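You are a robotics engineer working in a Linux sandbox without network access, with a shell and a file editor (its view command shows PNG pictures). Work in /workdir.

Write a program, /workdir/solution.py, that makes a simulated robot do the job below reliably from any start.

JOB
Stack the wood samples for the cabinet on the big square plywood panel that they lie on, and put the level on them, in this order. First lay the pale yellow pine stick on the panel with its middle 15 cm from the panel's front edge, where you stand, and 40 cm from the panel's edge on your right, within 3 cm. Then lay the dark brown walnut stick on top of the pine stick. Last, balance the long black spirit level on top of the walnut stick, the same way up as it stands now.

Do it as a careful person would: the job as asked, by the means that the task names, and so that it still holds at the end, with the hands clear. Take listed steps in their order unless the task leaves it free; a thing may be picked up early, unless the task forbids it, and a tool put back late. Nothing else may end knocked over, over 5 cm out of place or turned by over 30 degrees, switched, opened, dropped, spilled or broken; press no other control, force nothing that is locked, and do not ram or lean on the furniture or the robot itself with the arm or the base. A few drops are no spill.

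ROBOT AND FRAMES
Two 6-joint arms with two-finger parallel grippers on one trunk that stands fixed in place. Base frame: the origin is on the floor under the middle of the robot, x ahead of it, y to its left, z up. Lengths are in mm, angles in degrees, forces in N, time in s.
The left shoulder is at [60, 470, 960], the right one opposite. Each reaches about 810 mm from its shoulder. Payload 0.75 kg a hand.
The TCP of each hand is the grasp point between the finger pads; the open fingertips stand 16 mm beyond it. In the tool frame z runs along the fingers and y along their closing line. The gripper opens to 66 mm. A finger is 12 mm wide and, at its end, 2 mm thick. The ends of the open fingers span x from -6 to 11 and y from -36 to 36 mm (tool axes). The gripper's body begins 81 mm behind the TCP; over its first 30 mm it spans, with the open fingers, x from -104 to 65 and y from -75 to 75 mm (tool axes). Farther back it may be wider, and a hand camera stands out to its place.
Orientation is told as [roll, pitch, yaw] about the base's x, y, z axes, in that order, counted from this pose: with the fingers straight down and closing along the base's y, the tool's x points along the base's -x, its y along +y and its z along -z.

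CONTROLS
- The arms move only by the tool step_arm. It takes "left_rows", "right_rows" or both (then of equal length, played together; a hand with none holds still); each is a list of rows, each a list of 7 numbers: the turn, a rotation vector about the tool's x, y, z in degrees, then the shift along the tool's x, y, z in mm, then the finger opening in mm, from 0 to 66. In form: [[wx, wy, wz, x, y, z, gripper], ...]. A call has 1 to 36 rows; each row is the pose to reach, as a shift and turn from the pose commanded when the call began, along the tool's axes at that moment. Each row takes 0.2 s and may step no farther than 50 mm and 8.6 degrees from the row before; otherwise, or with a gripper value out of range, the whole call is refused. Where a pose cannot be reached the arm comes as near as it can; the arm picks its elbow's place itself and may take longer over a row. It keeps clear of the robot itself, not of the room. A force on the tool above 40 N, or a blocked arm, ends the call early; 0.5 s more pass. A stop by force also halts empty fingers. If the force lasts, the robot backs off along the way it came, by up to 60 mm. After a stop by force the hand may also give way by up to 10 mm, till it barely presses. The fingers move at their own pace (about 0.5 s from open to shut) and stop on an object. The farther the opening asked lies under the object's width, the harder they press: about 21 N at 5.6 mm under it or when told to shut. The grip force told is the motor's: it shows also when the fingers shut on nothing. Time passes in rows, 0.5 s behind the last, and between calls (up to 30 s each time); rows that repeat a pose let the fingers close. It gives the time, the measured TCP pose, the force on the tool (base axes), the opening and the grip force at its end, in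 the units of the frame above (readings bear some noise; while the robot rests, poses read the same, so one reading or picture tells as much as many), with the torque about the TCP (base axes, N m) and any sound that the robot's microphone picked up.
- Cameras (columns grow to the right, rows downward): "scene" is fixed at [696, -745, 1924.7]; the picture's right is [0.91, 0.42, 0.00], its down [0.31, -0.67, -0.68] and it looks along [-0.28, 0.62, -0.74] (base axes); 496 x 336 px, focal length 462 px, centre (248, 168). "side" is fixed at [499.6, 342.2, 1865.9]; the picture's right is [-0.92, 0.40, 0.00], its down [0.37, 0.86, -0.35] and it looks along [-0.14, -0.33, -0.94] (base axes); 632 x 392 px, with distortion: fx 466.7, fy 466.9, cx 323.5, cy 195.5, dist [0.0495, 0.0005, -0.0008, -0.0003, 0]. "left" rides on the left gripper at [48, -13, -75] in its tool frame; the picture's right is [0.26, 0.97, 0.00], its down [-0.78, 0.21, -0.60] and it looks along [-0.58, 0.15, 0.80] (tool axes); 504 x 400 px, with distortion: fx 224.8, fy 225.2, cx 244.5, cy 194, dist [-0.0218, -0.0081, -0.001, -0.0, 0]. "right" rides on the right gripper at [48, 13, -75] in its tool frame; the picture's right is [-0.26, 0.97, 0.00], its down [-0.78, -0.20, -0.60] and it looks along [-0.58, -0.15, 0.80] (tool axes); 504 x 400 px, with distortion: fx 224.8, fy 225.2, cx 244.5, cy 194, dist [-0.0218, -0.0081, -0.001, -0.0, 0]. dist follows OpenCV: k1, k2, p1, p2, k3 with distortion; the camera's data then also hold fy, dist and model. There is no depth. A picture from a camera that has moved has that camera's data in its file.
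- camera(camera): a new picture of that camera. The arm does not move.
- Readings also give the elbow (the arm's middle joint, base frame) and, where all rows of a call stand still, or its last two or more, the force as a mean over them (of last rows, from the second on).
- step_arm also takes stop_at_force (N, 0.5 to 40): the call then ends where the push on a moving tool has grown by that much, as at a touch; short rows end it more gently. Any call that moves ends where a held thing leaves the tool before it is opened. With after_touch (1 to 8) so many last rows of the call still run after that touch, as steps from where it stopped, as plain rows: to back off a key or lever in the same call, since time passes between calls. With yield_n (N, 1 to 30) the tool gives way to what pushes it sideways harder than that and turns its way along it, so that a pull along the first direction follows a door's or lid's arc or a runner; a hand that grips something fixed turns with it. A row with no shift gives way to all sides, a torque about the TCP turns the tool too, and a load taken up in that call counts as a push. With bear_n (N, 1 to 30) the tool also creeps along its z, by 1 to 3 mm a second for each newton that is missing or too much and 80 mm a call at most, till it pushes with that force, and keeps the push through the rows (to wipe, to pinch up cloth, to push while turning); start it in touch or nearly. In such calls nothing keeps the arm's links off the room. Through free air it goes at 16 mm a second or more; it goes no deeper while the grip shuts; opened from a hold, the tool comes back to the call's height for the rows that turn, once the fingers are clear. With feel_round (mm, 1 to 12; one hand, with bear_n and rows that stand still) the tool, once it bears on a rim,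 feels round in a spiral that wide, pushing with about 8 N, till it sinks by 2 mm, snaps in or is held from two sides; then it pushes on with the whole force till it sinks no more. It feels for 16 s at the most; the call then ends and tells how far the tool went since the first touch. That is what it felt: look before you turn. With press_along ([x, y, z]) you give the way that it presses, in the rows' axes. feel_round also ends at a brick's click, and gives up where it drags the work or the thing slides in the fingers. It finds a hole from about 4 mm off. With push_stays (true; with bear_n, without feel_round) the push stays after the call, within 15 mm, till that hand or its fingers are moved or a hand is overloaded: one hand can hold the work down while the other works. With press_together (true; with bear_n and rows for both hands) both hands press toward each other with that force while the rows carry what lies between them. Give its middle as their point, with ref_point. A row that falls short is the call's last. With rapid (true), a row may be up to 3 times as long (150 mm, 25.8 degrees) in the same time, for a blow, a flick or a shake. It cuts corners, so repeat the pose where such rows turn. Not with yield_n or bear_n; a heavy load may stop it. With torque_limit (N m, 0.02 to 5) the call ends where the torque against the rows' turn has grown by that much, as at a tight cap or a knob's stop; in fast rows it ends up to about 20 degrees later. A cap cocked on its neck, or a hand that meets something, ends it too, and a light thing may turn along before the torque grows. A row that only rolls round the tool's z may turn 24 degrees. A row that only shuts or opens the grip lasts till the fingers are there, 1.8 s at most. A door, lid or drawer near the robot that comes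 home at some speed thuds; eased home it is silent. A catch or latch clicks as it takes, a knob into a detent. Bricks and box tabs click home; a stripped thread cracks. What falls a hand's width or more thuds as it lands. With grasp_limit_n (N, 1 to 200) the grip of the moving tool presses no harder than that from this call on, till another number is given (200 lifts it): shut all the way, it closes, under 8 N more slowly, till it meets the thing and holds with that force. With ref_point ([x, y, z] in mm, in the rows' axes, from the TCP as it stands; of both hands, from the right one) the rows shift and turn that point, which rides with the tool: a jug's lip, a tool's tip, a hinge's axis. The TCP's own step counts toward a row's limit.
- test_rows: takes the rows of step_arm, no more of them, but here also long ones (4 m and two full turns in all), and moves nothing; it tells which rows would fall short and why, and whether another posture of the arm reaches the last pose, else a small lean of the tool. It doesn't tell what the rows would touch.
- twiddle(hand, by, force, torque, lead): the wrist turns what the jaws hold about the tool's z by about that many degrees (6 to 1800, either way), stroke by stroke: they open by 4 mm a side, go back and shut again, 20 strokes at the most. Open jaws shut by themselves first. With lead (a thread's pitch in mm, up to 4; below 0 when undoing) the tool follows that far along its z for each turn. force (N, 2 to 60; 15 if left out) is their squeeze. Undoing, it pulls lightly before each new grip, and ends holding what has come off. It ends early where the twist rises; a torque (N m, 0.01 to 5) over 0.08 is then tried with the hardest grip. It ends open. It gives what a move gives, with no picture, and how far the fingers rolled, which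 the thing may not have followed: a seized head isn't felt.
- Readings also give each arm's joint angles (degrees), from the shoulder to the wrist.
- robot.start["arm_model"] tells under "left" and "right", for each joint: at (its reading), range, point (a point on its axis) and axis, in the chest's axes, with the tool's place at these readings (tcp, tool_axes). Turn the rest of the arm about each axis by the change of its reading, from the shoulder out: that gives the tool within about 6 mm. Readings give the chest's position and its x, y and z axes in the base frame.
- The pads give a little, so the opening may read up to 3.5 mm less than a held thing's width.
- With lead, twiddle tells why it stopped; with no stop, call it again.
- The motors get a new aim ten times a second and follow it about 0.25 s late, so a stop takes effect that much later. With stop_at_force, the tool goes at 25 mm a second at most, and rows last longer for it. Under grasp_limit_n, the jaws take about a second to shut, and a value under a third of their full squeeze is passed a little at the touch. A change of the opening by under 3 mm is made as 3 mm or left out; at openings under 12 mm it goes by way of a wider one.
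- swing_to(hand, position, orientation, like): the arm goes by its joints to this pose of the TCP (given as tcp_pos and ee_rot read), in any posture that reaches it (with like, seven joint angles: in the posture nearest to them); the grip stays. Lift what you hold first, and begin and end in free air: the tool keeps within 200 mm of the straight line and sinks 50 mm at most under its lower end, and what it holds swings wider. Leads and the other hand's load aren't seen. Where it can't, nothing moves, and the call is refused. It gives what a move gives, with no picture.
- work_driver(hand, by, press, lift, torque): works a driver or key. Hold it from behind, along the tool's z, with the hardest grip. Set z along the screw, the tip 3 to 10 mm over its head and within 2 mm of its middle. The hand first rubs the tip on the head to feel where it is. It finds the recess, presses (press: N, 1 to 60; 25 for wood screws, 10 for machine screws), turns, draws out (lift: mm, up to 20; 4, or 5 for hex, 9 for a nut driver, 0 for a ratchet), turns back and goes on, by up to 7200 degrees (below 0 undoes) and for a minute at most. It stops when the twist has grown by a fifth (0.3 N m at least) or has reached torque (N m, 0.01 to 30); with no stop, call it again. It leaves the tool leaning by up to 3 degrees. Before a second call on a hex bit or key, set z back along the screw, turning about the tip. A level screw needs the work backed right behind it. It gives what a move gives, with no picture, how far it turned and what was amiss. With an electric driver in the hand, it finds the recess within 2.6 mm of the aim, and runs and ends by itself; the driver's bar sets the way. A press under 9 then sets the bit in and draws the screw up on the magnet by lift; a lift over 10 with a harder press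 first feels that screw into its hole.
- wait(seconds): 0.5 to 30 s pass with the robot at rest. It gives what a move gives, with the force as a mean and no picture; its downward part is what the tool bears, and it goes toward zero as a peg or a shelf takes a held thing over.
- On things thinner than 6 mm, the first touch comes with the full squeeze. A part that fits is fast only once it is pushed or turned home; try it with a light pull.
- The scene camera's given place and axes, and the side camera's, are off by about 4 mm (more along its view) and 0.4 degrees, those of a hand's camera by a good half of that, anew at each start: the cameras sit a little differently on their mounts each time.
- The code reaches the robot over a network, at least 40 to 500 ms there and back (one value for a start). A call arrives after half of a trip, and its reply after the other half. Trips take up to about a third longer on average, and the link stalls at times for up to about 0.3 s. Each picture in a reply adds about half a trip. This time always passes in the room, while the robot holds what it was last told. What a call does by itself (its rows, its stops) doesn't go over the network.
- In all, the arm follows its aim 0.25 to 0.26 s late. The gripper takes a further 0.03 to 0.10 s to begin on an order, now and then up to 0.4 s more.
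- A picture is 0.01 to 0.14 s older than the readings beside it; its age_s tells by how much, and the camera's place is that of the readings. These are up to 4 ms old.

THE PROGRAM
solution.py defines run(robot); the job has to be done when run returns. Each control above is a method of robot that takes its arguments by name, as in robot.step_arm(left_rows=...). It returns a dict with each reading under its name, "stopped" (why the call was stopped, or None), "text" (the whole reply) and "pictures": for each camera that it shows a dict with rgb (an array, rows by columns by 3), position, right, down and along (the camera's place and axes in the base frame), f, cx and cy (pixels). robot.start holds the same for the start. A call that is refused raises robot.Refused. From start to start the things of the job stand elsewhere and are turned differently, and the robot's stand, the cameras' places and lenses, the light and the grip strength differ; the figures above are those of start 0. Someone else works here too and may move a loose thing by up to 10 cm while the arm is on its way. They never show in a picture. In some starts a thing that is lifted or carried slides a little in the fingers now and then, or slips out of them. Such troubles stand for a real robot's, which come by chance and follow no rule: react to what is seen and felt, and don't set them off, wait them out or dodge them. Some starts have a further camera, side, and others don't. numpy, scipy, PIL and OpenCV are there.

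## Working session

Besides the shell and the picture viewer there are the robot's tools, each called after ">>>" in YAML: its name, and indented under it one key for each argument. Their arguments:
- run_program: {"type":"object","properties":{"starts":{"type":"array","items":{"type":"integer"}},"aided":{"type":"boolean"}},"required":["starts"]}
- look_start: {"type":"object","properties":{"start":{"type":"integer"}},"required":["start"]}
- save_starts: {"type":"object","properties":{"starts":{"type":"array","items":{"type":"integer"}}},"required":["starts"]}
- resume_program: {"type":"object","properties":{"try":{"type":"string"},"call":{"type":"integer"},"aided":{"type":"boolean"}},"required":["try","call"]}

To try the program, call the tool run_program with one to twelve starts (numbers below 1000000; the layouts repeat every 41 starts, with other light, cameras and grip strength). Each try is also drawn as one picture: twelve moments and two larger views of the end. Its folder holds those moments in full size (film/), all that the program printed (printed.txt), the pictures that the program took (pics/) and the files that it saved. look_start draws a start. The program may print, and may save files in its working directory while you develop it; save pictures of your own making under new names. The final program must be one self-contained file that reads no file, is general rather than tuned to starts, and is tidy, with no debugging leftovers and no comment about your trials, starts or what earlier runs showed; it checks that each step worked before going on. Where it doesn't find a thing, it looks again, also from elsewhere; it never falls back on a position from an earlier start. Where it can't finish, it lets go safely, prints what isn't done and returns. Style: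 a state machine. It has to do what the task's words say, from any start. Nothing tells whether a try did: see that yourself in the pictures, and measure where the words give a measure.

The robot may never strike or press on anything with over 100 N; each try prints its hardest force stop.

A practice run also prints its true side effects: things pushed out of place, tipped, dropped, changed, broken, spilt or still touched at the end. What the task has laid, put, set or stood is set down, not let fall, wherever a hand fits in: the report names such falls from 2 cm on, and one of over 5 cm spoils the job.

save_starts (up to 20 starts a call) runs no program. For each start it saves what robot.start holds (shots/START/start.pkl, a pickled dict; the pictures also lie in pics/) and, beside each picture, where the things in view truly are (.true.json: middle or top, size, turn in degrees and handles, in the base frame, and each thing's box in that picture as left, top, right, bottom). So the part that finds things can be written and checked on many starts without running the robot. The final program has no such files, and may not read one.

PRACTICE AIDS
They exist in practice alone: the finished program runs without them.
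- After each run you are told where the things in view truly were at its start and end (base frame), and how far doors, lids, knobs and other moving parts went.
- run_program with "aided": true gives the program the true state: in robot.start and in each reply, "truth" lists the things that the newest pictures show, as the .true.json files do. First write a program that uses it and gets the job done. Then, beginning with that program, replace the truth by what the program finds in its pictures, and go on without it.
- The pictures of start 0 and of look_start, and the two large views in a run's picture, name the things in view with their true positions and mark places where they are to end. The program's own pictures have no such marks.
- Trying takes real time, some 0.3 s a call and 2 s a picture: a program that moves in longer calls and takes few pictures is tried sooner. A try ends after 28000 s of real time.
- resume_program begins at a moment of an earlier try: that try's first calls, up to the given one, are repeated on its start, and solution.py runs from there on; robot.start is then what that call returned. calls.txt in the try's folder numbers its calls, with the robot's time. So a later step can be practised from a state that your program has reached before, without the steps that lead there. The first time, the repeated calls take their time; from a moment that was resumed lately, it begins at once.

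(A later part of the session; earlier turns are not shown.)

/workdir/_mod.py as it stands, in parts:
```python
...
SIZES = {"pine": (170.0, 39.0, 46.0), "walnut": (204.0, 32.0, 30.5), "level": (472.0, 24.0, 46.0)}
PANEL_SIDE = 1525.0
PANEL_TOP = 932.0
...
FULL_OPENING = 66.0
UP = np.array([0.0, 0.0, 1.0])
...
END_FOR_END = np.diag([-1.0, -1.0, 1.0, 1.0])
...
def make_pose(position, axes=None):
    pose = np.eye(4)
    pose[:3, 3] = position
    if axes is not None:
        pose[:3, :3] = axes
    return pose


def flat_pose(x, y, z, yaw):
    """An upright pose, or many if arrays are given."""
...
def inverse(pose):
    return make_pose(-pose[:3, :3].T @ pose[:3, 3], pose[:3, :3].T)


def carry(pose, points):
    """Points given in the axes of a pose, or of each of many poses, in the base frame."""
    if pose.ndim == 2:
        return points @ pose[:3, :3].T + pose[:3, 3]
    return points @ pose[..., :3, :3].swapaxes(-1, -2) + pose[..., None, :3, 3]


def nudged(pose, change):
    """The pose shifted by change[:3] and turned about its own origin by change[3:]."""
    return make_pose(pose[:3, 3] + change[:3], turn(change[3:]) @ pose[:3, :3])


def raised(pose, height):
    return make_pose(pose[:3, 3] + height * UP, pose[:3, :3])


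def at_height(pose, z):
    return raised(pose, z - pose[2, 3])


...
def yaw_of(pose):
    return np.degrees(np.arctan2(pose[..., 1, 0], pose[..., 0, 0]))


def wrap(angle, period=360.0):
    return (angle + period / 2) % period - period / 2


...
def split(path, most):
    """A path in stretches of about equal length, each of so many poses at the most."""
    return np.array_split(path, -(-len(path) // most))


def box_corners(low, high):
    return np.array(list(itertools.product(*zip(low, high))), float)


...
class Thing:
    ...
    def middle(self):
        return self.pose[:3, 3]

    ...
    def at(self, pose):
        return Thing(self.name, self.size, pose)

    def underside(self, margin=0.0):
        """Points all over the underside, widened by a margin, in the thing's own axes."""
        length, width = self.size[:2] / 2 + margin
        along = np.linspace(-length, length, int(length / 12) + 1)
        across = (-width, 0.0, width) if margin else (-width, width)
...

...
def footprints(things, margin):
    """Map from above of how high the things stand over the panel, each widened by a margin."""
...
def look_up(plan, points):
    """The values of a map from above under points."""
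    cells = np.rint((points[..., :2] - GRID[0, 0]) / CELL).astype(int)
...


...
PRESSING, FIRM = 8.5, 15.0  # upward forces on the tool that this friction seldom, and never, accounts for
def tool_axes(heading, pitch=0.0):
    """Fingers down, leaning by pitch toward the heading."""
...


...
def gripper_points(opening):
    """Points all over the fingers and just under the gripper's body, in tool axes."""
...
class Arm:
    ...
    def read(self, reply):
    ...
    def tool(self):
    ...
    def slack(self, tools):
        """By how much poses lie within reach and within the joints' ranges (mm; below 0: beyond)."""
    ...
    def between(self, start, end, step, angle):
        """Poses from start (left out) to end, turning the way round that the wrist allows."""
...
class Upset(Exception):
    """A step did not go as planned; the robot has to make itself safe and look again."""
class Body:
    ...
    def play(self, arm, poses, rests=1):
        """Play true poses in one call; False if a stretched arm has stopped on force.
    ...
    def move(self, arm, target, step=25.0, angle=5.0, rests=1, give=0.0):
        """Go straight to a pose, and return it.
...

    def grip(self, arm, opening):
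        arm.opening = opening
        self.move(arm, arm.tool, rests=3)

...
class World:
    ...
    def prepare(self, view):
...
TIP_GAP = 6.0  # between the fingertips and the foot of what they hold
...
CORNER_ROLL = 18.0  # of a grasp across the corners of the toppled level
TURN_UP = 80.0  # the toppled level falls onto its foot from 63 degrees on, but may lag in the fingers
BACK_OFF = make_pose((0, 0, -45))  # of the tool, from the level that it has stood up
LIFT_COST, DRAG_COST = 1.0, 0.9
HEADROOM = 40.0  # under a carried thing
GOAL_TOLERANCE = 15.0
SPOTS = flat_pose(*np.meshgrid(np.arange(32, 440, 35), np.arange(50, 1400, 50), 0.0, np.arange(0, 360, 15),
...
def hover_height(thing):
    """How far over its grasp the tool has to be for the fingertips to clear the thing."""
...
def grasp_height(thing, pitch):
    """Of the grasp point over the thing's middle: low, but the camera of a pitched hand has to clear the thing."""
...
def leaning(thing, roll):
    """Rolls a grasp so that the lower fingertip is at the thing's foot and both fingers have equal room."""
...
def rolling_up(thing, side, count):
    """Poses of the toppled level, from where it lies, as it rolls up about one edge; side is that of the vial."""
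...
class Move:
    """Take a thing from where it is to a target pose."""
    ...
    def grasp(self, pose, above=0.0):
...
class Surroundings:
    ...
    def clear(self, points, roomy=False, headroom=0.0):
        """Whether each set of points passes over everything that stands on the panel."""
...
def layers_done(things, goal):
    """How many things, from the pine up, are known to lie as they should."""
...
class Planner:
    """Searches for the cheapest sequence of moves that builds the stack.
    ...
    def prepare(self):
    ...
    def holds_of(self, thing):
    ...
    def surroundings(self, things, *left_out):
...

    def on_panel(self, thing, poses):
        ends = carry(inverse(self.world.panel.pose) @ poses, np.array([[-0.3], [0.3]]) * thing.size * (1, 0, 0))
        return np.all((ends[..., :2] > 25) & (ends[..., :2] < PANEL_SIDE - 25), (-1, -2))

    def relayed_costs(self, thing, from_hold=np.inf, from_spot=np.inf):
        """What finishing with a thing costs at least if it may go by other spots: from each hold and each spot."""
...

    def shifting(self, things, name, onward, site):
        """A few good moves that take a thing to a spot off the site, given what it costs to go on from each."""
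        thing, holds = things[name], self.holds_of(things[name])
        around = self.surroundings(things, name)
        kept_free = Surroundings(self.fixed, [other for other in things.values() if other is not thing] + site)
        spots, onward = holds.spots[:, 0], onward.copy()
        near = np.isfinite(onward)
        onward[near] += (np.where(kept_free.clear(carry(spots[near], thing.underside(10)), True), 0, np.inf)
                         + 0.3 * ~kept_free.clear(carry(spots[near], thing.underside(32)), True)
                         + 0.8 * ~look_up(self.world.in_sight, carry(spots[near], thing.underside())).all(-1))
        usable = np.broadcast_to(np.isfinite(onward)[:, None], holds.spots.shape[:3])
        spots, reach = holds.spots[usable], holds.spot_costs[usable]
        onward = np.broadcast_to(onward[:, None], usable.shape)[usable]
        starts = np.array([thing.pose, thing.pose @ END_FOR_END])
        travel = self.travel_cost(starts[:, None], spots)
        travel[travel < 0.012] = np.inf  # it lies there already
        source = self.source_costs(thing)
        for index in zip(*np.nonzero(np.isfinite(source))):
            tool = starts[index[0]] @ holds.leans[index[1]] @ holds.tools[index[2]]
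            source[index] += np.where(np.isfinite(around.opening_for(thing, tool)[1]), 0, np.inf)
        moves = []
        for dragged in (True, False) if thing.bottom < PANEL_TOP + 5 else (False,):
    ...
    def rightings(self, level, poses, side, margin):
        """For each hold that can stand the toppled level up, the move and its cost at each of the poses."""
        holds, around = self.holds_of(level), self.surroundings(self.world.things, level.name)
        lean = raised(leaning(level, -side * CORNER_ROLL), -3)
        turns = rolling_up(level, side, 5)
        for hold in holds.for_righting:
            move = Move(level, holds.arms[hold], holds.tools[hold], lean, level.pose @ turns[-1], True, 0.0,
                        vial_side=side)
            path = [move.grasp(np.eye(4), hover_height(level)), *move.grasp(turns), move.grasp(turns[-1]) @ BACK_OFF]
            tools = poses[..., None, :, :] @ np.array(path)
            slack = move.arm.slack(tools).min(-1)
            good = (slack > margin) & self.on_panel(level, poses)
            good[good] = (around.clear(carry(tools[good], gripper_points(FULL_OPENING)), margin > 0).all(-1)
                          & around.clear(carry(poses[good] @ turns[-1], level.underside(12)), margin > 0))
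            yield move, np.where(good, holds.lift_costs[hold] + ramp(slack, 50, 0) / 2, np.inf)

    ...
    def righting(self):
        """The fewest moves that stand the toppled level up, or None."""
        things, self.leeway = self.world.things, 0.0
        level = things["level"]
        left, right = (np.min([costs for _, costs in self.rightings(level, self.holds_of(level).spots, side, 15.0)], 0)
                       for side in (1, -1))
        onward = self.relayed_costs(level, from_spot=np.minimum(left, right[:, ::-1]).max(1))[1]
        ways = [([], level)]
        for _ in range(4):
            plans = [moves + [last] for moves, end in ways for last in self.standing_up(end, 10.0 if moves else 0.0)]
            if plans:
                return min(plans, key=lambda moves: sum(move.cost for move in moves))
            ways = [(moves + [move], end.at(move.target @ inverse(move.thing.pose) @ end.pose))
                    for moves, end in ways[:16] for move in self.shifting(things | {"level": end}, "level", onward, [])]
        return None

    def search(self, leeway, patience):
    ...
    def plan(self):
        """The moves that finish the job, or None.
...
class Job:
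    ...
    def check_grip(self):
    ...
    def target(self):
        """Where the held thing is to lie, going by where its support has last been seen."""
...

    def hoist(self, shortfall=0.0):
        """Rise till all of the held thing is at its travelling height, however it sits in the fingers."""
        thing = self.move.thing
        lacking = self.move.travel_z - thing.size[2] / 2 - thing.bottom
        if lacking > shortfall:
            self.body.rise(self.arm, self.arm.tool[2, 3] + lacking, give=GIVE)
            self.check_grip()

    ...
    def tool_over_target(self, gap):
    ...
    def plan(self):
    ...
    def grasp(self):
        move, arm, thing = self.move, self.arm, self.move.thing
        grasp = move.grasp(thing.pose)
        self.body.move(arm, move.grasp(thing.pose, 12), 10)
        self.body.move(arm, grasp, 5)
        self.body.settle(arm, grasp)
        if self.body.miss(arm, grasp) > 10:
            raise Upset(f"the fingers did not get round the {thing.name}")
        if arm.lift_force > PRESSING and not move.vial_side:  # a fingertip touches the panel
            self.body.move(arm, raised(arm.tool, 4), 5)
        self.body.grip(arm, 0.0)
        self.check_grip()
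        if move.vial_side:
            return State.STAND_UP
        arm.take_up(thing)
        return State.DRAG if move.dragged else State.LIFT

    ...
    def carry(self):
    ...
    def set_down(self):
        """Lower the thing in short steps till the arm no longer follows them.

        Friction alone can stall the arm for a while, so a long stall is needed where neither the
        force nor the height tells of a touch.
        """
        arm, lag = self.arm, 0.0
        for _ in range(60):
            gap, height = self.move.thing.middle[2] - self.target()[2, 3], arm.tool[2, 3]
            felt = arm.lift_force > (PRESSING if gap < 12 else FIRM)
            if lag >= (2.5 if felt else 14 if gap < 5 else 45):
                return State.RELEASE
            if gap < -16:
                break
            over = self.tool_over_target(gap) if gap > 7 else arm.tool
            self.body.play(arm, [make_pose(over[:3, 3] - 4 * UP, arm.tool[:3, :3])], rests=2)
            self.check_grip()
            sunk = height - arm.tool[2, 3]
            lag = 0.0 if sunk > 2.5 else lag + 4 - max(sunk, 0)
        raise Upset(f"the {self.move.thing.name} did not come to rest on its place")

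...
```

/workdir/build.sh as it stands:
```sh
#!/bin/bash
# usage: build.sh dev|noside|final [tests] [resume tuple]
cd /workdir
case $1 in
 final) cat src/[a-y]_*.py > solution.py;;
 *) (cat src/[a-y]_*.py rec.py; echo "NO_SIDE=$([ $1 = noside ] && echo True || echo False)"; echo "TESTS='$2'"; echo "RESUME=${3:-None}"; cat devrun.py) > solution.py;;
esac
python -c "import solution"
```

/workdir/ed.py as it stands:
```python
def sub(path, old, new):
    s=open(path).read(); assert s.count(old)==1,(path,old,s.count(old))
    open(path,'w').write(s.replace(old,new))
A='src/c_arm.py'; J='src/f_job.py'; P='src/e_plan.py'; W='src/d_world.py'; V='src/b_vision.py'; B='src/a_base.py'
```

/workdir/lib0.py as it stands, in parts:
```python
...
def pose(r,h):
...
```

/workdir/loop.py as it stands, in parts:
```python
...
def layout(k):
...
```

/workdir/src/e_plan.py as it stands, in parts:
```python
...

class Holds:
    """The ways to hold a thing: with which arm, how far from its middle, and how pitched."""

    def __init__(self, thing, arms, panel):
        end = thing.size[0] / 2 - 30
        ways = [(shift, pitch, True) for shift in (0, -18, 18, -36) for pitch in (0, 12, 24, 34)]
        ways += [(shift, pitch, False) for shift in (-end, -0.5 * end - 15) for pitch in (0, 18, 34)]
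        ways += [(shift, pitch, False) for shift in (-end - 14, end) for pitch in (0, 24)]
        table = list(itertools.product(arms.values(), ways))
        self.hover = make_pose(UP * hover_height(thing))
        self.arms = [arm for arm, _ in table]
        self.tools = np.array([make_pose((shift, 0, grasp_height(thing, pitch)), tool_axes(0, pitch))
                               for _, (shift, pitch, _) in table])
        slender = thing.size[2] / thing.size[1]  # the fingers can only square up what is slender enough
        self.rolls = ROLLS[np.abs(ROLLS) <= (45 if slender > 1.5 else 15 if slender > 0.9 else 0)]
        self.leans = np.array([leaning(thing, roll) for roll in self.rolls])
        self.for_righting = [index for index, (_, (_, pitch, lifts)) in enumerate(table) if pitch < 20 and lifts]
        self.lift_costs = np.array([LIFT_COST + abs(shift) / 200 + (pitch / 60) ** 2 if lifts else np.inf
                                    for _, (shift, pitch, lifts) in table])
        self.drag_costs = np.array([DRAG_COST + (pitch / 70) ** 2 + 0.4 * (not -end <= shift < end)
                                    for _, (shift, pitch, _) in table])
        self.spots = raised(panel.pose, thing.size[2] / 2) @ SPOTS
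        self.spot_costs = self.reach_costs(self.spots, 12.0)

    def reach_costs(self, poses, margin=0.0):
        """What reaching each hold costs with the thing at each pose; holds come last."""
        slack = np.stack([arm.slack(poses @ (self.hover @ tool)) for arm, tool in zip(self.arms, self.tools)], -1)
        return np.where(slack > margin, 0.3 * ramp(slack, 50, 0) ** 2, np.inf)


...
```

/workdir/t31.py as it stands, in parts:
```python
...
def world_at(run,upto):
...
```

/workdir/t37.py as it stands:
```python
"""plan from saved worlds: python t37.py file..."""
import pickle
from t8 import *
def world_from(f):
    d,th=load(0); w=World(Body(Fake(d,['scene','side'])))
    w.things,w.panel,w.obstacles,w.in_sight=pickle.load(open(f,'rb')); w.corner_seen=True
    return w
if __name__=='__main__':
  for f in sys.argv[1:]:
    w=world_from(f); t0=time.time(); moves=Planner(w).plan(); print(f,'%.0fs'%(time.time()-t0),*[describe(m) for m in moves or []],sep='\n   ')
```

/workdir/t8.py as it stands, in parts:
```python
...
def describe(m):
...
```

```bash
cd /workdir && export OMP_NUM_THREADS=1 && python - <<'E'
from ed import *
# hand room + edge margins
sub(P,"""BACK_OFF = make_pose((0, 0, -45))  # of the tool, from the level that it has stood up
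""","""BACK_OFF = make_pose((0, 0, -45))  # of the tool, from the level that it has stood up
HAND_ROOM = np.array(list(itertools.product(range(-125, 86, 30), (-85, 85), range(-270, -59, 30))))  # in tool axes
FALL_ROOM = 75.0  # from the panel's edge, so that the level would stay on the panel if it fell over
""")
sub(P,"""    def on_panel(self, thing, poses):
        ends = carry(inverse(self.world.panel.pose) @ poses, np.array([[-0.3], [0.3]]) * thing.size * (1, 0, 0))
        return np.all((ends[..., :2] > 25) & (ends[..., :2] < PANEL_SIDE - 25), (-1, -2))
""","""    def on_panel(self, thing, poses, margin=25.0):
        ends = carry(inverse(self.world.panel.pose) @ poses, np.array([[-0.3], [0.3]]) * thing.size * (1, 0, 0))
        return np.all((ends[..., :2] > margin) & (ends[..., :2] < PANEL_SIDE - margin), (-1, -2))
""")
sub(P,"""                         + 0.8 * ~look_up(self.world.in_sight, carry(spots[near], thing.underside())).all(-1))
""","""                         + 0.8 * ~look_up(self.world.in_sight, carry(spots[near], thing.underside())).all(-1)
                         + 0.3 * (name == "level") * ~self.on_panel(thing, spots[near], FALL_ROOM))
""")
sub(P,"""            good = (slack > margin) & self.on_panel(level, poses)
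            good[good] = (around.clear(carry(tools[good], gripper_points(FULL_OPENING)), margin > 0).all(-1)
""","""            good = (slack > margin) & self.on_panel(level, poses @ turns[-1], FALL_ROOM + margin)
            good[good] = (around.clear(carry(tools[good], gripper_points(FULL_OPENING)), margin > 0).all(-1)
                          & around.clear(carry(tools[good][:, -1], HAND_ROOM), margin > 0)
""")
# stepping down
sub(A,"""    def grip(self, arm, opening):
""","""    def sink(self, arm, start, lag):
        \"\"\"Go a short step down from a pose; returns how far the tool has not followed such steps in a row.\"\"\"
        height = arm.tool[2, 3]
        self.play(arm, [make_pose(start[:3, 3] - 4 * UP, arm.tool[:3, :3])], rests=2)
        sunk = height - arm.tool[2, 3]
        return 0.0 if sunk > 2.5 else lag + 4 - max(sunk, 0)

    def grip(self, arm, opening):
""")
sub(J,"""            gap, height = self.move.thing.middle[2] - self.target()[2, 3], arm.tool[2, 3]
""","""            gap = self.move.thing.middle[2] - self.target()[2, 3]
""")
sub(J,"""            if gap < -16:
                break
            over = self.tool_over_target(gap) if gap > 7 else arm.tool
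            self.body.play(arm, [make_pose(over[:3, 3] - 4 * UP, arm.tool[:3, :3])], rests=2)
            self.check_grip()
            sunk = height - arm.tool[2, 3]
            lag = 0.0 if sunk > 2.5 else lag + 4 - max(sunk, 0)
""","""            if gap < (-16 if self.move.support else -45):
                break
            lag = self.body.sink(arm, self.tool_over_target(gap) if gap > 7 else arm.tool, lag)
            self.check_grip()
""")
sub(J,"""    def hoist(self, shortfall=0.0):
""","""    def feel_for_panel(self, grasp):
        \"\"\"Find the tool's true height by touching the panel with the open fingers, and go to the grasp anew.\"\"\"
        arm, lag = self.arm, 0.0
        for _ in range(16):
            if lag >= (2.5 if arm.lift_force > PRESSING else 22):
                arm.error[2] += max(grasp[2, 3] - TIP_GAP - arm.tool[2, 3], 0)
                self.body.move(arm, at_height(arm.tool, grasp[2, 3]), 5)
                return
            lag = self.body.sink(arm, at_height(grasp, arm.tool[2, 3]), lag)
        raise Upset("the fingers did not find the panel")

    def hoist(self, shortfall=0.0):
""")
sub(J,"""        if arm.lift_force > PRESSING and not move.vial_side:  # a fingertip touches the panel
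""","""        if thing.toppled:  # it is so low that a small error in height would make the fingers miss it
            self.feel_for_panel(grasp)
        elif arm.lift_force > PRESSING:  # a fingertip touches the panel
""")
E
cat t36.py; python - <<'E'
from dev import *
t=Thing('level',np.array([472,46,24.]),flat_pose(0,0,12,0))
for pitch in (0,12,24,34):
  for roll in (0,18):
    hold=make_pose((0,0,grasp_height(t,pitch)),tool_axes(0,pitch))
    lean=raised(leaning(t,roll),-3) if roll else np.eye(4)
    g=t.pose@lean@hold
    tips=carry(g,box_corners((-3,-36,16),(8,36,16)))
    print(pitch,roll,g[2,3].round(1),tips[:,2].min().round(1))
E
```

```text
import glob,re,sys
for d in sorted(glob.glob(f'runs/{sys.argv[1]}*')):
    L=open(d+'/trace.txt').read().split('\n')
    for i,l in enumerate(L):
        if l.startswith(' PLAN') and 'RIGHT' in L[i+1]:
            j=i+1
            while j<len(L) and not L[j].startswith(('INSPECT','GIVE','END')): j+=1
            seg=L[i:j]; g=[x for x in seg if re.match(r'\s+#',x) and ' g0 ' in x]
            err=[re.search(r'err (\[.*?\])',x).group(1) for x in seg if 'LOOK' in x]
            w=lambda x: re.search(r' w (\S+ \S+)',x).group(1)
            F=lambda x: re.search(r'F \[.*?, .*?, (.*?)\]',x).group(1)
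            z=lambda x: re.search(r'\[.*?, .*?, (.*?)\]',x).group(1)
            rel=[k for k,x in enumerate(seg) if x.startswith('RELEASE')]
            tr=lambda xs:[re.search(r', (\S+)\] tilt (\S+)',x).groups() for x in xs if x.strip().startswith('true')]
            before=tr(seg[:rel[0]])[-1:] if rel else ''; after=tr(seg[rel[0]:])[:2] if rel else ''
            res=[re.search(r'TRUTH.*l\(.* t(.*?)\)',x).group(1) for x in L[j:j+12] if 'TRUTH' in x and 'l(' in x.split('TRUTH')[1]][:1]
            print(d[9:],' '.join(L[i+1].split()[1:6]),'err',re.sub(' +',' ',err[-1]) if err else '', *(('z',z(g[0]),'w',w(g[0]),'F',F(g[0]),'->',w(g[-1]),'F',F(g[-1])) if g else ()),before,after,'=>',res,[x[6:40] for x in seg if x.startswith('UPSET')] or '')
0 0 25.0 9.0
0 18 25.3 -1.1
12 0 25.0 7.7
12 18 25.3 -2.3
24 0 25.0 7.1
24 18 25.3 -2.9
34 0 25.0 7.3
34 18 25.3 -2.7
```

```bash
cd /workdir && export OMP_NUM_THREADS=1 && python - <<'E'
from ed import *
sub(J,"""                arm.error[2] += max(grasp[2, 3] - TIP_GAP - arm.tool[2, 3], 0)
                self.body.move(arm, at_height(arm.tool, grasp[2, 3]), 5)
                return
""","""                arm.error[2] += max(PANEL_TOP - carry(arm.tool, gripper_points(arm.opening))[:, 2].min(), 0)
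                self.body.move(arm, at_height(arm.tool, max(arm.tool[2, 3] + 3, grasp[2, 3])), 5)
                return
""")
E
python - <<'E'
from dev import *
print(gripper_points(66.)[:4], len(gripper_points(66.)))
E
python - <<'E'
import re
s=open('/workdir/src/e_plan.py').read()
print(s[s.index('class Holds'):s.index('def reach_costs')])
E
./build.sh dev "topple,tilt"
```

```text
[[ -3. -33.  17.]
 [ -3. -36.  17.]
 [  8. -33.  17.]
 [  8. -36.  17.]] 108
class Holds:
    """The ways to hold a thing: with which arm, how far from its middle, and how pitched."""

    def __init__(self, thing, arms, panel):
        end = thing.size[0] / 2 - 30
        ways = [(shift, pitch, True) for shift in (0, -18, 18, -36) for pitch in (0, 12, 24, 34)]
        ways += [(shift, pitch, False) for shift in (-end, -0.5 * end - 15) for pitch in (0, 18, 34)]
        ways += [(shift, pitch, False) for shift in (-end - 14, end) for pitch in (0, 24)]
        table = list(itertools.product(arms.values(), ways))
        self.hover = make_pose(UP * hover_height(thing))
        self.arms = [arm for arm, _ in table]
        self.tools = np.array([make_pose((shift, 0, grasp_height(thing, pitch)), tool_axes(0, pitch))
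                               for _, (shift, pitch, _) in table])
        slender = thing.size[2] / thing.size[1]  # the fingers can only square up what is slender enough
        self.rolls = ROLLS[np.abs(ROLLS) <= (45 if slender > 1.5 else 15 if slender > 0.9 else 0)]
        self.leans = np.array([leaning(thing, roll) for roll in self.rolls])
        self.for_righting = [index for index, (_, (_, pitch, lifts)) in enumerate(table) if pitch < 20 and lifts]
        self.lift_costs = np.array([LIFT_COST + abs(shift) / 200 + (pitch / 60) ** 2 if lifts else np.inf
                                    for _, (shift, pitch, lifts) in table])
        self.drag_costs = np.array([DRAG_COST + (pitch / 70) ** 2 + 0.4 * (not -end <= shift < end)
                                    for _, (shift, pitch, _) in table])
        self.spots = raised(panel.pose, thing.size[2] / 2) @ SPOTS
        self.spot_costs = self.reach_costs(self.spots, 12.0)

    
```

>>> run_program:
  starts: [73,74,75,76,79,80,81,35]
  aided: true

```text
start 73: the program ran to its end; ended at 571 s after 207 calls; force stops 0; side effects: none; picture: runs/035_start73/film.png
truly, at the start (base frame, mm): pine offcut middle [403.0, 259.0, 955.0], turned -90.0 degrees; square plywood panel middle [1014.0, 339.0, 926.0], turned -89.0 degrees; walnut offcut middle [364.0, -219.0, 947.0], turned 145.0 degrees; spirit level middle [589.0, -72.0, 955.0], turned -74.0 degrees; tape measure middle [450.0, 330.0, 965.0], turned -90.0 degrees
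truly, at the end (base frame, mm): pine offcut middle [367.0, -32.0, 951.0], turned 35.0 degrees; square plywood panel middle [1014.0, 339.0, 926.0], turned -89.0 degrees; walnut offcut middle [323.0, -28.0, 948.0], turned 92.0 degrees; spirit level middle [530.0, -82.0, 955.0], turned -89.0 degrees; tape measure middle [450.0, 330.0, 965.0], turned -90.0 degrees
Not done: the pine stick does not lie at its place on the panel; the walnut stick does not lie on the pine stick; the level does not rest on the walnut stick. The last trouble was that no way was found to bring the things to the stack.

start 74: the program ran to its end; ended at 337 s after 232 calls; force stops 0; side effects: level tipped; picture: runs/035_start74/film.png
truly, at the start (base frame, mm): pine offcut middle [357.0, 128.0, 955.0], turned -90.0 degrees; square plywood panel middle [1014.0, 239.0, 926.0], turned -89.0 degrees; walnut offcut middle [406.0, -175.0, 947.0], turned -14.0 degrees; spirit level middle [601.0, -164.0, 955.0], turned 107.0 degrees; tape measure middle [450.0, 230.0, 965.0], turned -90.0 degrees
truly, at the end (base frame, mm): pine offcut middle [408.0, -132.0, 955.0], turned -160.0 degrees; square plywood panel middle [1014.0, 239.0, 926.0], turned -89.0 degrees; walnut offcut middle [407.0, -131.0, 993.0], turned -70.0 degrees; spirit level middle [528.0, -287.0, 944.0], turned 88.0 degrees
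Not done: the level does not rest on the walnut stick. The last trouble was that no way was found to bring the things to the stack.

start 75: the program ran to its end; ended at 450 s after 257 calls; force stops 0; side effects: level tipped; picture: runs/035_start75/film.png
truly, at the start (base frame, mm): pine offcut middle [464.0, 262.0, 955.0], turned -90.0 degrees; square plywood panel middle [1014.0, 339.0, 926.0], turned -89.0 degrees; walnut offcut middle [358.0, -196.0, 947.0], turned 117.0 degrees; spirit level middle [550.0, -20.0, 955.0], turned -90.0 degrees; tape measure middle [450.0, 330.0, 965.0], turned -90.0 degrees
truly, at the end (base frame, mm): pine offcut middle [403.0, -30.0, 955.0], turned -40.0 degrees; square plywood panel middle [1014.0, 339.0, 926.0], turned -89.0 degrees; walnut offcut middle [404.0, -30.0, 993.0], turned 51.0 degrees; spirit level middle [508.0, -173.0, 944.0], turned -103.0 degrees; tape measure middle [450.0, 330.0, 965.0], turned -90.0 degrees
Not done: the level does not rest on the walnut stick. The last trouble was that no way was found to bring the things to the stack.

start 76: the program ran to its end; ended at 361 s after 264 calls; force stops 0; side effects: level tipped; picture: runs/035_start76/film.png
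truly, at the start (base frame, mm): pine offcut middle [368.0, 63.0, 955.0], turned -90.0 degrees; square plywood panel middle [1064.0, 289.0, 926.0], turned -89.0 degrees; walnut offcut middle [519.0, -141.0, 947.0], turned 65.0 degrees; spirit level middle [643.0, -77.0, 955.0], turned 85.0 degrees; tape measure middle [500.0, 280.0, 965.0], turned -90.0 degrees
truly, at the end (base frame, mm): pine offcut middle [453.0, -81.0, 955.0], turned 141.0 degrees; square plywood panel middle [1064.0, 289.0, 926.0], turned -89.0 degrees; walnut offcut middle [452.0, -79.0, 993.0], turned 53.0 degrees; spirit level middle [507.0, -260.0, 944.0], turned 65.0 degrees
Not done: the level does not rest on the walnut stick. The last trouble was that no way was found to bring the things to the stack.

start 79: the program ran to its end; ended at 313 s after 207 calls; force stops 0; side effects: level tipped; picture: runs/035_start79/film.png
truly, at the start (base frame, mm): pine offcut middle [381.0, 249.0, 955.0], turned -90.0 degrees; square plywood panel middle [1014.0, 389.0, 926.0], turned -89.0 degrees; walnut offcut middle [440.0, -192.0, 947.0], turned -133.0 degrees; spirit level middle [605.0, -19.0, 955.0], turned 88.0 degrees; tape measure middle [450.0, 380.0, 965.0], turned -90.0 degrees
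truly, at the end (base frame, mm): pine offcut middle [404.0, 17.0, 955.0], turned -179.0 degrees; square plywood panel middle [1014.0, 389.0, 926.0], turned -89.0 degrees; walnut offcut middle [407.0, 18.0, 993.0], turned -88.0 degrees; spirit level middle [476.0, -85.0, 944.0], turned 93.0 degrees; tape measure middle [450.0, 380.0, 965.0], turned -90.0 degrees
Not done: the level does not rest on the walnut stick. The last trouble was that no way was found to bring the things to the stack.

start 80: the program ran to its end; ended at 348 s after 249 calls; force stops 0; side effects: level tipped; picture: runs/035_start80/film.png
truly, at the start (base frame, mm): pine offcut middle [369.0, 250.0, 955.0], turned -90.0 degrees; square plywood panel middle [1064.0, 389.0, 926.0], turned -89.0 degrees; walnut offcut middle [374.0, -200.0, 947.0], turned 58.0 degrees; spirit level middle [515.0, 63.0, 955.0], turned 37.0 degrees; tape measure middle [500.0, 380.0, 965.0], turned -90.0 degrees
truly, at the end (base frame, mm): pine offcut middle [446.0, 3.0, 955.0], turned -112.0 degrees; square plywood panel middle [1064.0, 389.0, 926.0], turned -89.0 degrees; walnut offcut middle [439.0, -9.0, 993.0], turned 165.0 degrees; spirit level middle [474.0, 157.0, 944.0], turned 1.0 degrees; tape measure middle [500.0, 380.0, 965.0], turned -90.0 degrees
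Not done: the pine stick does not lie at its place on the panel; the walnut stick does not lie on the pine stick; the level does not rest on the walnut stick. The last trouble was that no way was found to bring the things to the stack.

start 81: the program ran to its end; ended at 274 s after 210 calls; force stops 0; side effects: level tipped; picture: runs/035_start81/film.png
truly, at the start (base frame, mm): pine offcut middle [436.0, 205.0, 955.0], turned -90.0 degrees; square plywood panel middle [1014.0, 389.0, 926.0], turned -89.0 degrees; walnut offcut middle [327.0, -144.0, 947.0], turned -27.0 degrees; spirit level middle [584.0, 8.0, 955.0], turned 95.0 degrees; tape measure middle [450.0, 380.0, 965.0], turned -90.0 degrees
truly, at the end (base frame, mm): pine offcut middle [407.0, 18.0, 955.0], turned 179.0 degrees; square plywood panel middle [1014.0, 389.0, 926.0], turned -89.0 degrees; walnut offcut middle [407.0, 20.0, 993.0], turned -91.0 degrees; spirit level middle [461.0, 175.0, 944.0], turned 135.0 degrees; tape measure middle [450.0, 380.0, 965.0], turned -90.0 degrees
Not done: the level does not rest on the walnut stick. The last trouble was that no way was found to bring the things to the stack.

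start 35: the program ran to its end; ended at 387 s after 262 calls; force stops 0; side effects: level tipped; picture: runs/035_start35/film.png
truly, at the start (base frame, mm): pine offcut middle [368.0, 63.0, 955.0], turned -90.0 degrees; square plywood panel middle [1064.0, 289.0, 926.0], turned -89.0 degrees; walnut offcut middle [519.0, -141.0, 947.0], turned 65.0 degrees; spirit level middle [643.0, -77.0, 955.0], turned 85.0 degrees; tape measure middle [500.0, 280.0, 965.0], turned -90.0 degrees
truly, at the end (base frame, mm): pine offcut middle [456.0, -78.0, 955.0], turned 131.0 degrees; square plywood panel middle [1064.0, 289.0, 926.0], turned -89.0 degrees; walnut offcut middle [455.0, -75.0, 993.0], turned 43.0 degrees; spirit level middle [514.0, -262.0, 944.0], turned 64.0 degrees
Not done: the level does not rest on the walnut stick. The last trouble was that no way was found to bring the things to the stack.
```

```bash
cd /workdir && export OMP_NUM_THREADS=1 && for s in 73 74 75 76 79 80 81 35; do echo == $s; grep -n "^ PLAN\|RIGHT\|UPSET\|TEST\|STAND_UP\|CRASH" runs/035_start$s/trace.txt | cut -c1-110 | awk '/TEST/{f=1} f' | head -9; grep -o "SURVEY\[[0-9]*\]" runs/035_start$s/trace.txt | tail -1; done
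```

```text
== 73
169:TEST topple
176:UPSET test: toppled
188: PLAN 126.8s
195: PLAN 81.4s
202: PLAN 80.0s
209: PLAN 82.0s
216: PLAN 81.0s
223: PLAN 104.9s
230: PLAN 109.0s
SURVEY[29]
== 74
201:TEST topple
211:UPSET test: toppled
223: PLAN 1.1s
230: PLAN 1.1s
237: PLAN 0.8s
244: PLAN 0.7s
251: PLAN 0.7s
258: PLAN 0.7s
265: PLAN 0.8s
SURVEY[33]
== 75
217:TEST topple
227:UPSET test: toppled
246: PLAN 0.7s
260: PLAN 0.6s
274: PLAN 0.7s
288: PLAN 0.7s
295: PLAN 0.7s
308: PLAN 0.6s
SURVEY[32]
== 76
234:TEST topple
243:UPSET test: toppled
254: PLAN 0.7s
261: PLAN 0.7s
268: PLAN 0.7s
275: PLAN 0.6s
282: PLAN 0.6s
289: PLAN 0.7s
296: PLAN 0.7s
SURVEY[36]
== 79
166:TEST topple
176:UPSET test: toppled
188: PLAN 1.4s
195: PLAN 1.0s
202: PLAN 1.3s
209: PLAN 1.3s
216: PLAN 1.1s
223: PLAN 1.2s
230: PLAN 1.2s
SURVEY[29]
== 80
219:TEST topple
228:UPSET test: toppled
240: PLAN 0.9s
247: PLAN 0.9s
254: PLAN 0.9s
261: PLAN 0.6s
268: PLAN 0.6s
275: PLAN 0.7s
282: PLAN 0.7s
SURVEY[32]
== 81
171:TEST topple
179:UPSET test: toppled
191: PLAN 1.4s
198: PLAN 0.9s
205: PLAN 1.2s
212: PLAN 1.2s
219: PLAN 1.1s
226: PLAN 1.3s
233: PLAN 1.4s
SURVEY[29]
== 35
232:TEST topple
241:UPSET test: toppled
252: PLAN 0.7s
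259: PLAN 0.6s
266: PLAN 0.7s
278: PLAN 0.6s
285: PLAN 0.6s
292: PLAN 0.6s
299: PLAN 0.6s
SURVEY[35]
```

```bash
cd /workdir && export OMP_NUM_THREADS=1 && cat > t39.py <<'E'
"""save world at the last survey of runs"""
from t31 import *
from multiprocessing import Pool
def one(a):
    run,i=a.split(':'); w=world_at(run,int(i)); pickle.dump((w.things,w.panel,w.obstacles,w.in_sight),open(f'v/w_{run}_{i}.pkl','wb'))
if __name__=='__main__':
    with Pool(2) as p: p.map(one,sys.argv[1:])
E
for s in 73 74 75 76 79 80 81 35; do echo -n "035_start$s:"; awk '/TEST topple/{f=1} f&&/^ PLAN/{exit} {print}' runs/035_start$s/trace.txt | grep -o "SURVEY\[[0-9]*\]" | tail -1 | tr -dc '0-9'; echo; done > v/list.txt; cat v/list.txt | tr '\n' ' '; time python t39.py $(cat v/list.txt); ls v/w_035*
python - <<'E'
from t37 import *
import glob
for f in sorted(glob.glob('v/w_035_start7[45]*')):
    w=world_from(f); P=Planner(w); P.prepare(); level=w.things['level']; spots=P.holds_of(level).spots
    around=P.surroundings(w.things,'level')
    for side in (1,-1):
        n=np.zeros(4,int)
        holds=P.holds_of(level); lean = raised(leaning(level, -side * CORNER_ROLL), -3); turns = rolling_up(level, side, 5)
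        for hold in holds.for_righting:
            move = Move(level, holds.arms[hold], holds.tools[hold], lean, level.pose @ turns[-1], True, 0.0,vial_side=side)
            path = [move.grasp(np.eye(4), hover_height(level)), *move.grasp(turns), move.grasp(turns[-1]) @ BACK_OFF]
            tools = spots[..., None, :, :] @ np.array(path); good=move.arm.slack(tools).min(-1)>15; n[0]+=good.sum()
            good&=P.on_panel(level,spots@turns[-1],90); n[1]+=good.sum()
            good[good]=around.clear(carry(tools[good], gripper_points(FULL_OPENING)), True).all(-1); n[2]+=good.sum()
            good[good]=around.clear(carry(tools[good][:,-1], HAND_ROOM), True); n[3]+=good.sum()
        print(f,side,n)
E
```

```text
035_start73:19 035_start74:23 035_start75:23 035_start76:26 035_start79:19 035_start80:22 035_start81:19 035_start35:25 v/w_035_start35_25.pkl
v/w_035_start73_19.pkl
v/w_035_start74_23.pkl
v/w_035_start75_23.pkl
v/w_035_start76_26.pkl
v/w_035_start79_19.pkl
v/w_035_start80_22.pkl
v/w_035_start81_19.pkl
v/w_035_start74_23.pkl 1 [8147 1734  925  489]
v/w_035_start74_23.pkl -1 [8171 1814 1112  836]
v/w_035_start75_23.pkl 1 [7673 1608  770  324]
v/w_035_start75_23.pkl -1 [7690 1661  893  428]
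real	0m38.659s
user	1m10.722s
sys	0m0.917s
```

```bash
cd /workdir && export OMP_NUM_THREADS=1 && python - <<'E'
from t37 import *
import glob
for f in sorted(glob.glob('v/w_035_start7[45]*')):
    w=world_from(f); self=P=Planner(w); P.prepare(); things=w.things; level=things['level']; print(level.size,level.middle,yaw_of(level.pose))
    left, right = (np.min([costs for _, costs in self.rightings(level, self.holds_of(level).spots, side, 15.0)], 0) for side in (1, -1))
    print(np.isfinite(left).sum(),np.isfinite(right).sum())
    onward = self.relayed_costs(level, from_spot=np.minimum(left, right[:, ::-1]).max(1))[1]
    print(np.isfinite(np.minimum(left, right[:, ::-1]).max(1)).sum(),np.isfinite(onward).sum())
    print([describe(m) for m in P.shifting(things,'level',onward,[])])
E
```

```text
[472.  46.  24.] [ 526.8 -283.   944. ] 88.43388467100489
43 70
0 0
[]
[472.  46.  24.] [ 505.2 -175.4  944. ] 77.05342571073628
16 18
0 0
[]
```

```bash
cd /workdir && export OMP_NUM_THREADS=1 && python - <<'E'
from ed import *
sub(P,'''    def shifting(self, things, name, onward, site):
        """A few good moves that take a thing to a spot off the site, given what it costs to go on from each."""
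''','''    def shifting(self, things, name, onward, site, wrong_way=False):
        """A few good moves that take a thing to a spot off the site, given what it costs to go on from each.

        wrong_way marks the spots where the thing would lie better end for end.
        """
''')
sub(P,"""        onward = np.broadcast_to(onward[:, None], usable.shape)[usable]
""","""        onward = np.broadcast_to(onward[:, None] + LIFT_COST * wrong_way, usable.shape)
        onward = np.array([onward[usable], onward[:, ::-1][usable]])
""")
sub(P,"""        onward = self.relayed_costs(level, from_spot=np.minimum(left, right[:, ::-1]).max(1))[1]
""","""        direct = np.minimum(left, right[:, ::-1])
        onward = self.relayed_costs(level, from_spot=direct.min(1))[1]
        wrong_way = np.isinf(direct) & np.isfinite(direct[:, ::-1])
""")
sub(P,"""                    for moves, end in ways[:16] for move in self.shifting(things | {"level": end}, "level", onward, [])]
""","""                    for moves, end in ways[:16]
                    for move in self.shifting(things | {"level": end}, "level", onward, [], wrong_way)]
""")
E
cat > loopt.py <<'E'
"""closed-loop planner test with a toppled level"""
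from loop import *
def apply(w,m,rng):
    t=m.target
    if m.vial_side:
        p=m.thing.pose; y=m.vial_side
        w.things['level']=Thing('level',np.array(SIZES['level']),at_height(nudged(p@make_pose((0,-y*35,0)),np.r_[rng.normal(0,5,2),0,0,0,rng.normal(0,3)]),PANEL_TOP+23)); return
    if m.support: s=w.things[m.support]; t=flat_pose(*s.middle[:2],t[2,3],yaw_of(t)+wrap(yaw_of(s.pose)-yaw_of(t),180))
    sd=(4,4,2) if m.dragged else (2,2,1) if m.support else (3,3,1.2)
    e=rng.normal(0,sd); old=w.things[m.thing.name]
    w.things[m.thing.name]=old.at(nudged(t@inverse(m.thing.pose)@old.pose,np.array([e[0],e[1],0,0,0,e[2]])))
def onet(k):
    cv2.setNumThreads(1); rng=np.random.default_rng(k+5); w=layout(k%41); P=Planner(w); log=[]; end='LONG'; top=False; n0=0
    for n in range(22):
        if layers_done(w.things,w.goal)==3: end='ok'; break
        moves=P.plan()
        if not moves: end='NONE'+('T' if w.things['level'].toppled else ''); break
        m=moves[0]
        if m.thing.name=='level' and not m.dragged and not top:
            top=True; n0=n; s=rng.choice([-1,1]); p=m.thing.pose
            if m.support and rng.random()<0.4: p=m.arm.between(p@m.hold,at_height(m.target,p[2,3])@m.hold,10,3)[int(rng.integers(0,3))]@inverse(m.hold)
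            for s in (s,-s):
                t=Thing('level',np.array([472,46,24.]),at_height(p@make_pose((0,s*35,0))@(END_FOR_END if s<0 else np.eye(4)),PANEL_TOP+12))
                if not look_up(np.maximum(w.obstacles,footprints([w.things['pine'],w.things['walnut']],0)),carry(t.pose,t.underside())).any(): w.things['level']=t; break
            log.append('TOPPLE %s (%d,%d,%d)'%(w.things['level'].toppled,*t.middle[:2],yaw_of(t.pose))); continue
        log.append(describe(m)+' [%d]'%len(moves)); apply(w,m,rng)
    return k,end,log,n-n0
if __name__=='__main__':
    a,b=map(int,sys.argv[1].split('-')); R=[]
    with Pool(2) as p:
        for k,end,log,n in p.imap(onet,range(a,b+1)):
            R.append((end,n,any('TOPPLE True' in l for l in log)))
            if end!='ok' or 'v' in sys.argv: print(k,end,*log[-6:],sep='\n    ',flush=True)
    R=[r for r in R if r[2]]; ok=[r for r in R if r[0]=='ok']; print('ok',len(ok),'of',len(R),'moves after topple %.2f'%np.mean([r[1] for r in ok]))
E
python t37.py $(ls v/w_035* | grep -v start73); time timeout 500 python loopt.py 0-40
```

```text
v/w_035_start35_25.pkl
   1s
   l R drag s-36 p0 r0 o66/66 ->(510,-229,30) z0 c1.0
   l R RIGHT+1 s-18 p12 r-18 o66/66 ->(526,-256,30) z0 c1.1
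v/w_035_start74_23.pkl
   1s
   l R drag s-206 p0 r0 o66/66 ->(463,-326,30) z0 c1.0
   l R RIGHT+1 s-18 p12 r-18 o66/66 ->(479,-352,30) z0 c1.1
v/w_035_start75_23.pkl
   1s
   l R drag s-206 p0 r0 o66/66 ->(459,-183,45) z0 c1.0
   l R RIGHT+1 s-36 p12 r-18 o66/66 ->(481,-204,45) z0 c1.2
v/w_035_start76_26.pkl
   1s
   l R drag s-206 p0 r0 o66/66 ->(582,-131,75) z0 c1.0
   l R drag s-206 p0 r0 o66/66 ->(513,-281,30) z0 c1.1
   l R RIGHT+1 s-18 p12 r-18 o66/66 ->(529,-308,30) z0 c1.2
v/w_035_start79_19.pkl
   1s
   l R drag s-206 p0 r0 o66/66 ->(463,-181,30) z0 c1.1
   l R RIGHT+1 s-18 p12 r-18 o66/66 ->(479,-208,30) z0 c1.1
v/w_035_start80_22.pkl
   2s
v/w_035_start81_19.pkl
   1s
   l L drag s-36 p0 r0 o66/66 ->(461,165,-59) z0 c0.9
   l L RIGHT+1 s-36 p12 r-18 o66/66 ->(434,149,-59) z0 c1.2
1
    NONET
    w R drag s0 p0 r0 o62/62 ->(393,-282,60) z0 c1.0 [4]
    p L lift s0 p34 r0 o66/66 ->(403,-32,-90) z42 c1.7 [3]
    w R lift s0 p24 r0 o62/62 ->(403,-29,91) z88 c1.4 [2]
    TOPPLE True (532,-102,-82)
6
    NONET
    l R drag s-206 p18 r0 o54/54 ->(524,-133,0) z0 c1.1 [6]
    p L drag s-36 p12 r0 o66/66 ->(382,14,-89) z0 c1.2 [5]
    p R lift s0 p34 r0 o66/66 ->(501,-33,29) z42 c1.5 [4]
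    w R lift s-18 p34 r0 o62/62 ->(503,-34,30) z87 c1.6 [3]
    l R drag s-206 p0 r0 o54/54 ->(559,-133,45) z0 c1.0 [2]
    TOPPLE True (586,-158,-135)
7
    NONET
    p L drag s-55 p18 r0 o66/66 ->(391,-39,-89) z0 c1.3 [6]
    l R drag s-206 p0 r-28 o66/54 ->(606,-336,60) z0 c1.8 [5]
    w R drag s-72 p0 r0 o62/62 ->(465,-288,30) z0 c1.0 [4]
    p R lift s0 p24 r0 o66/66 ->(511,-138,40) z42 c1.3 [3]
    w R lift s0 p24 r0 o62/62 ->(514,-138,40) z88 c1.3 [2]
    TOPPLE True (638,-348,-121)
13
    NONET
    TOPPLE True (485,-4,-175)
15
    NONET
    l R drag s-118 p0 r0 o54/54 ->(457,-380,120) z0 c1.1 [5]
    p L drag s-55 p18 r0 o66/66 ->(384,-30,-89) z0 c1.3 [4]
    p R lift s0 p24 r0 o66/66 ->(503,-129,40) z42 c1.3 [3]
    w R lift s0 p34 r0 o62/62 ->(501,-132,38) z88 c1.8 [2]
    TOPPLE True (427,-384,120)
17
    NONET
    p R lift s-36 p34 r0 o66/66 ->(458,-80,40) z42 c1.9 [4]
    w R lift s0 p24 r0 o62/62 ->(454,-83,38) z88 c1.3 [3]
    l R drag s-206 p0 r-28 o66/54 ->(551,-229,75) z0 c1.8 [2]
    TOPPLE True (589,-233,-105)
24
    NONET
    l L drag s-206 p18 r0 o54/54 ->(481,16,0) z0 c1.1 [6]
    l R drag s-206 p18 r0 o54/54 ->(449,-283,45) z0 c1.3 [5]
    p L drag s-55 p18 r0 o66/66 ->(376,-34,-74) z0 c1.2 [4]
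    p R lift s0 p24 r0 o66/66 ->(460,-83,40) z42 c1.3 [3]
    w R lift s0 p24 r0 o62/62 ->(458,-84,38) z88 c1.3 [2]
    TOPPLE True (474,-308,-134)
26
    NONET
    p R lift s0 p0 r0 o66/66 ->(399,-431,29) z42 c1.2 [3]
    w R lift s0 p0 r0 o62/62 ->(398,-430,30) z87 c1.3 [2]
    TOPPLE True (560,-478,-91)
28
    NONET
    w R drag s-72 p18 r0 o62/62 ->(336,-38,90) z0 c1.2 [5]
    p L lift s0 p24 r0 o66/66 ->(453,12,-50) z42 c1.5 [4]
    w L lift s0 p34 r0 o62/62 ->(453,7,-48) z87 c1.5 [3]
    l L drag s-206 p18 r28 o66/54 ->(578,263,-89) z0 c2.1 [2]
    TOPPLE True (540,250,90)
31
    NONET
    l L drag s-118 p0 r-14 o66/54 ->(509,218,30) z0 c1.3 [5]
    p L lift s-18 p24 r0 o66/66 ->(454,17,-50) z87 c1.6 [4]
    w R drag s0 p0 r0 o62/62 ->(372,-83,-59) z0 c1.1 [3]
    w L lift s0 p34 r0 o62/62 ->(454,21,-49) z87 c1.5 [2]
    TOPPLE True (487,247,30)
35
    NONET
    l R drag s-206 p18 r-14 o66/54 ->(546,-279,60) z0 c1.4 [5]
    p L lift s0 p24 r0 o66/66 ->(333,-32,-89) z42 c1.4 [4]
    p R lift s0 p12 r0 o66/66 ->(452,-81,50) z42 c1.3 [3]
    w R lift s0 p24 r0 o62/62 ->(450,-76,48) z88 c1.2 [2]
    TOPPLE True (568,-293,-121)
36
    NONET
    l R drag s-206 p18 r-14 o66/54 ->(596,-329,60) z0 c1.6 [5]
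    p L drag s-55 p18 r0 o66/66 ->(381,68,-89) z0 c1.3 [4]
    p R lift s-18 p34 r0 o66/66 ->(502,-130,-20) z72 c1.9 [3]
    w R lift s-18 p24 r0 o62/62 ->(502,-133,-21) z87 c1.8 [2]
    TOPPLE True (622,-345,-119)
37
    NONET
    p L drag s-55 p0 r0 o66/66 ->(334,19,-89) z0 c1.1 [5]
    p R lift s0 p24 r0 o66/66 ->(453,-79,10) z42 c1.4 [4]
    w R lift s0 p24 r0 o62/62 ->(456,-84,8) z88 c1.4 [3]
    l R drag s-206 p18 r-14 o66/54 ->(547,-228,60) z0 c1.3 [2]
    TOPPLE True (574,-241,-117)
39
    NONET
    l L drag s-36 p24 r-14 o66/54 ->(473,170,0) z0 c1.6 [5]
    p L lift s0 p24 r0 o66/66 ->(452,20,-40) z87 c1.6 [4]
    w R drag s-72 p0 r0 o62/62 ->(369,-79,120) z0 c1.1 [3]
    w L lift s0 p34 r0 o62/62 ->(455,23,-39) z88 c1.5 [2]
    TOPPLE True (479,136,-179)
ok 27 of 41 moves after topple 4.52
real	1m44.167s
user	3m23.253s
sys	0m0.973s
```

```bash
cd /workdir && export OMP_NUM_THREADS=1 && python - <<'E'
from ed import *
sub(P,"""    def on_panel(self, thing, poses, margin=25.0):
        ends = carry(inverse(self.world.panel.pose) @ poses, np.array([[-0.3], [0.3]]) * thing.size * (1, 0, 0))
        return np.all((ends[..., :2] > margin) & (ends[..., :2] < PANEL_SIDE - margin), (-1, -2))
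""","""    def on_panel(self, thing, poses, margin=0.0):
        \"\"\"Which poses have most of the thing on the panel, and its middle so far from the edges.\"\"\"
        points = carry(inverse(self.world.panel.pose) @ poses, np.outer((-0.3, 0, 0.3), thing.size * (1, 0, 0)))
        return np.all(np.minimum(points, PANEL_SIDE - points)[..., :2].min(-1) > (25, margin, 25), -1)
""")
sub(P,"""            good = (slack > margin) & self.on_panel(level, poses @ turns[-1], FALL_ROOM + margin)
""","""            good = (slack > margin) & self.on_panel(level, poses @ turns[-1], FALL_ROOM + margin)
""")
E
time timeout 250 python loopt.py 0-40 | grep -v "^    [pwl] "; 
python - <<'E'
from ed import *
sub(P,"                          & around.clear(carry(tools[good][:, -1], HAND_ROOM), margin > 0)\n","#HR                          & around.clear(carry(tools[good][:, -1], HAND_ROOM), margin > 0)\n")
E
time timeout 250 python loopt.py 0-40 | grep -v "^    [pwl] "; sed -i 's/^#HR//' src/e_plan.py
```

```text
13
    NONET
    TOPPLE True (485,-4,-175)
13
    NONET
    TOPPLE True (485,-4,-175)
real	4m10.020s
user	0m0.240s
sys	0m0.067s

real	4m10.017s
user	0m0.296s
sys	0m0.064s
```

```bash
cd /workdir && export OMP_NUM_THREADS=1 && pkill -f loopt.py; sed -i "s/for k,end,log,n in p.imap(onet,range(a,b+1)):/for k,end,log,n in p.imap_unordered(onet,range(a,b+1)):/; s/R.append((end,n,any/print(k,end,n,end=' | ',flush=True); R.append((end,n,any/" loopt.py && time timeout 570 python loopt.py 0-40
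```

```text
0 ok 4 | 1 ok 6 | 2 ok 4 | 3 ok 4 | 4 ok 4 | 5 ok 4 | 6 ok 4 | 7 ok 4 | 8 ok 4 | 9 ok 4 | 10 ok 4 | 11 ok 4 | 13 NONET 1 | 13
    NONET
    TOPPLE True (485,-4,-175)
12 ok 4 | 14 ok 5 | 15 ok 4 | 17 ok 4 | 18 ok 4 | 19 ok 4 | 20 ok 4 | 21 ok 4 | 22 ok 4 | 23 ok 4 | 24 ok 5 | 25 ok 4 | 26 ok 4 | 27 NONET 1 | 27
    NONET
    p L lift s-36 p34 r0 o66/66 ->(404,-73,-90) z42 c1.9 [4]
    w R lift s0 p24 r0 o62/62 ->(406,-71,89) z87 c1.2 [3]
    l R drag s-206 p18 r-14 o66/54 ->(497,-172,90) z0 c1.5 [2]
    TOPPLE True (455,-154,86)
28 ok 4 | 29 ok 4 | 30 ok 4 | 31 ok 4 | 32 ok 4 | 33 ok 4 | 34 ok 4 | 35 ok 8 | 36 ok 4 | 37 ok 4 | 38 ok 4 | 39 ok 4 | 40 ok 4 | 16 NONE 5 | 16
    NONE
    p R lift s0 p34 r0 o66/66 ->(509,-31,59) z42 c1.7 [4]
    TOPPLE True (550,154,-33)
    l L lift s0 p24 r0 o66/66 ->(526,568,-29) z117 c1.6 [2]
    l L RIGHT+1 s-18 p12 r-18 o66/66 ->(511,544,-31) z0 c1.2 [1]
    p R lift s-18 p34 r0 o66/66 ->(509,-31,70) z42 c1.5 [4]
    w R lift s-36 p34 r0 o62/62 ->(516,-27,68) z88 c1.8 [3]
ok 38 of 41 moves after topple 4.21
real	5m43.877s
user	9m57.450s
sys	0m2.639s
```

```bash
cd /workdir && export OMP_NUM_THREADS=1 && grep -c "#HR" src/e_plan.py; python t37.py $(ls v/w_035* | grep -v start73) v/w_033_start75_0.pkl | grep -c RIGHT; ./build.sh dev "topple,tilt"
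```

```text
0
6
```

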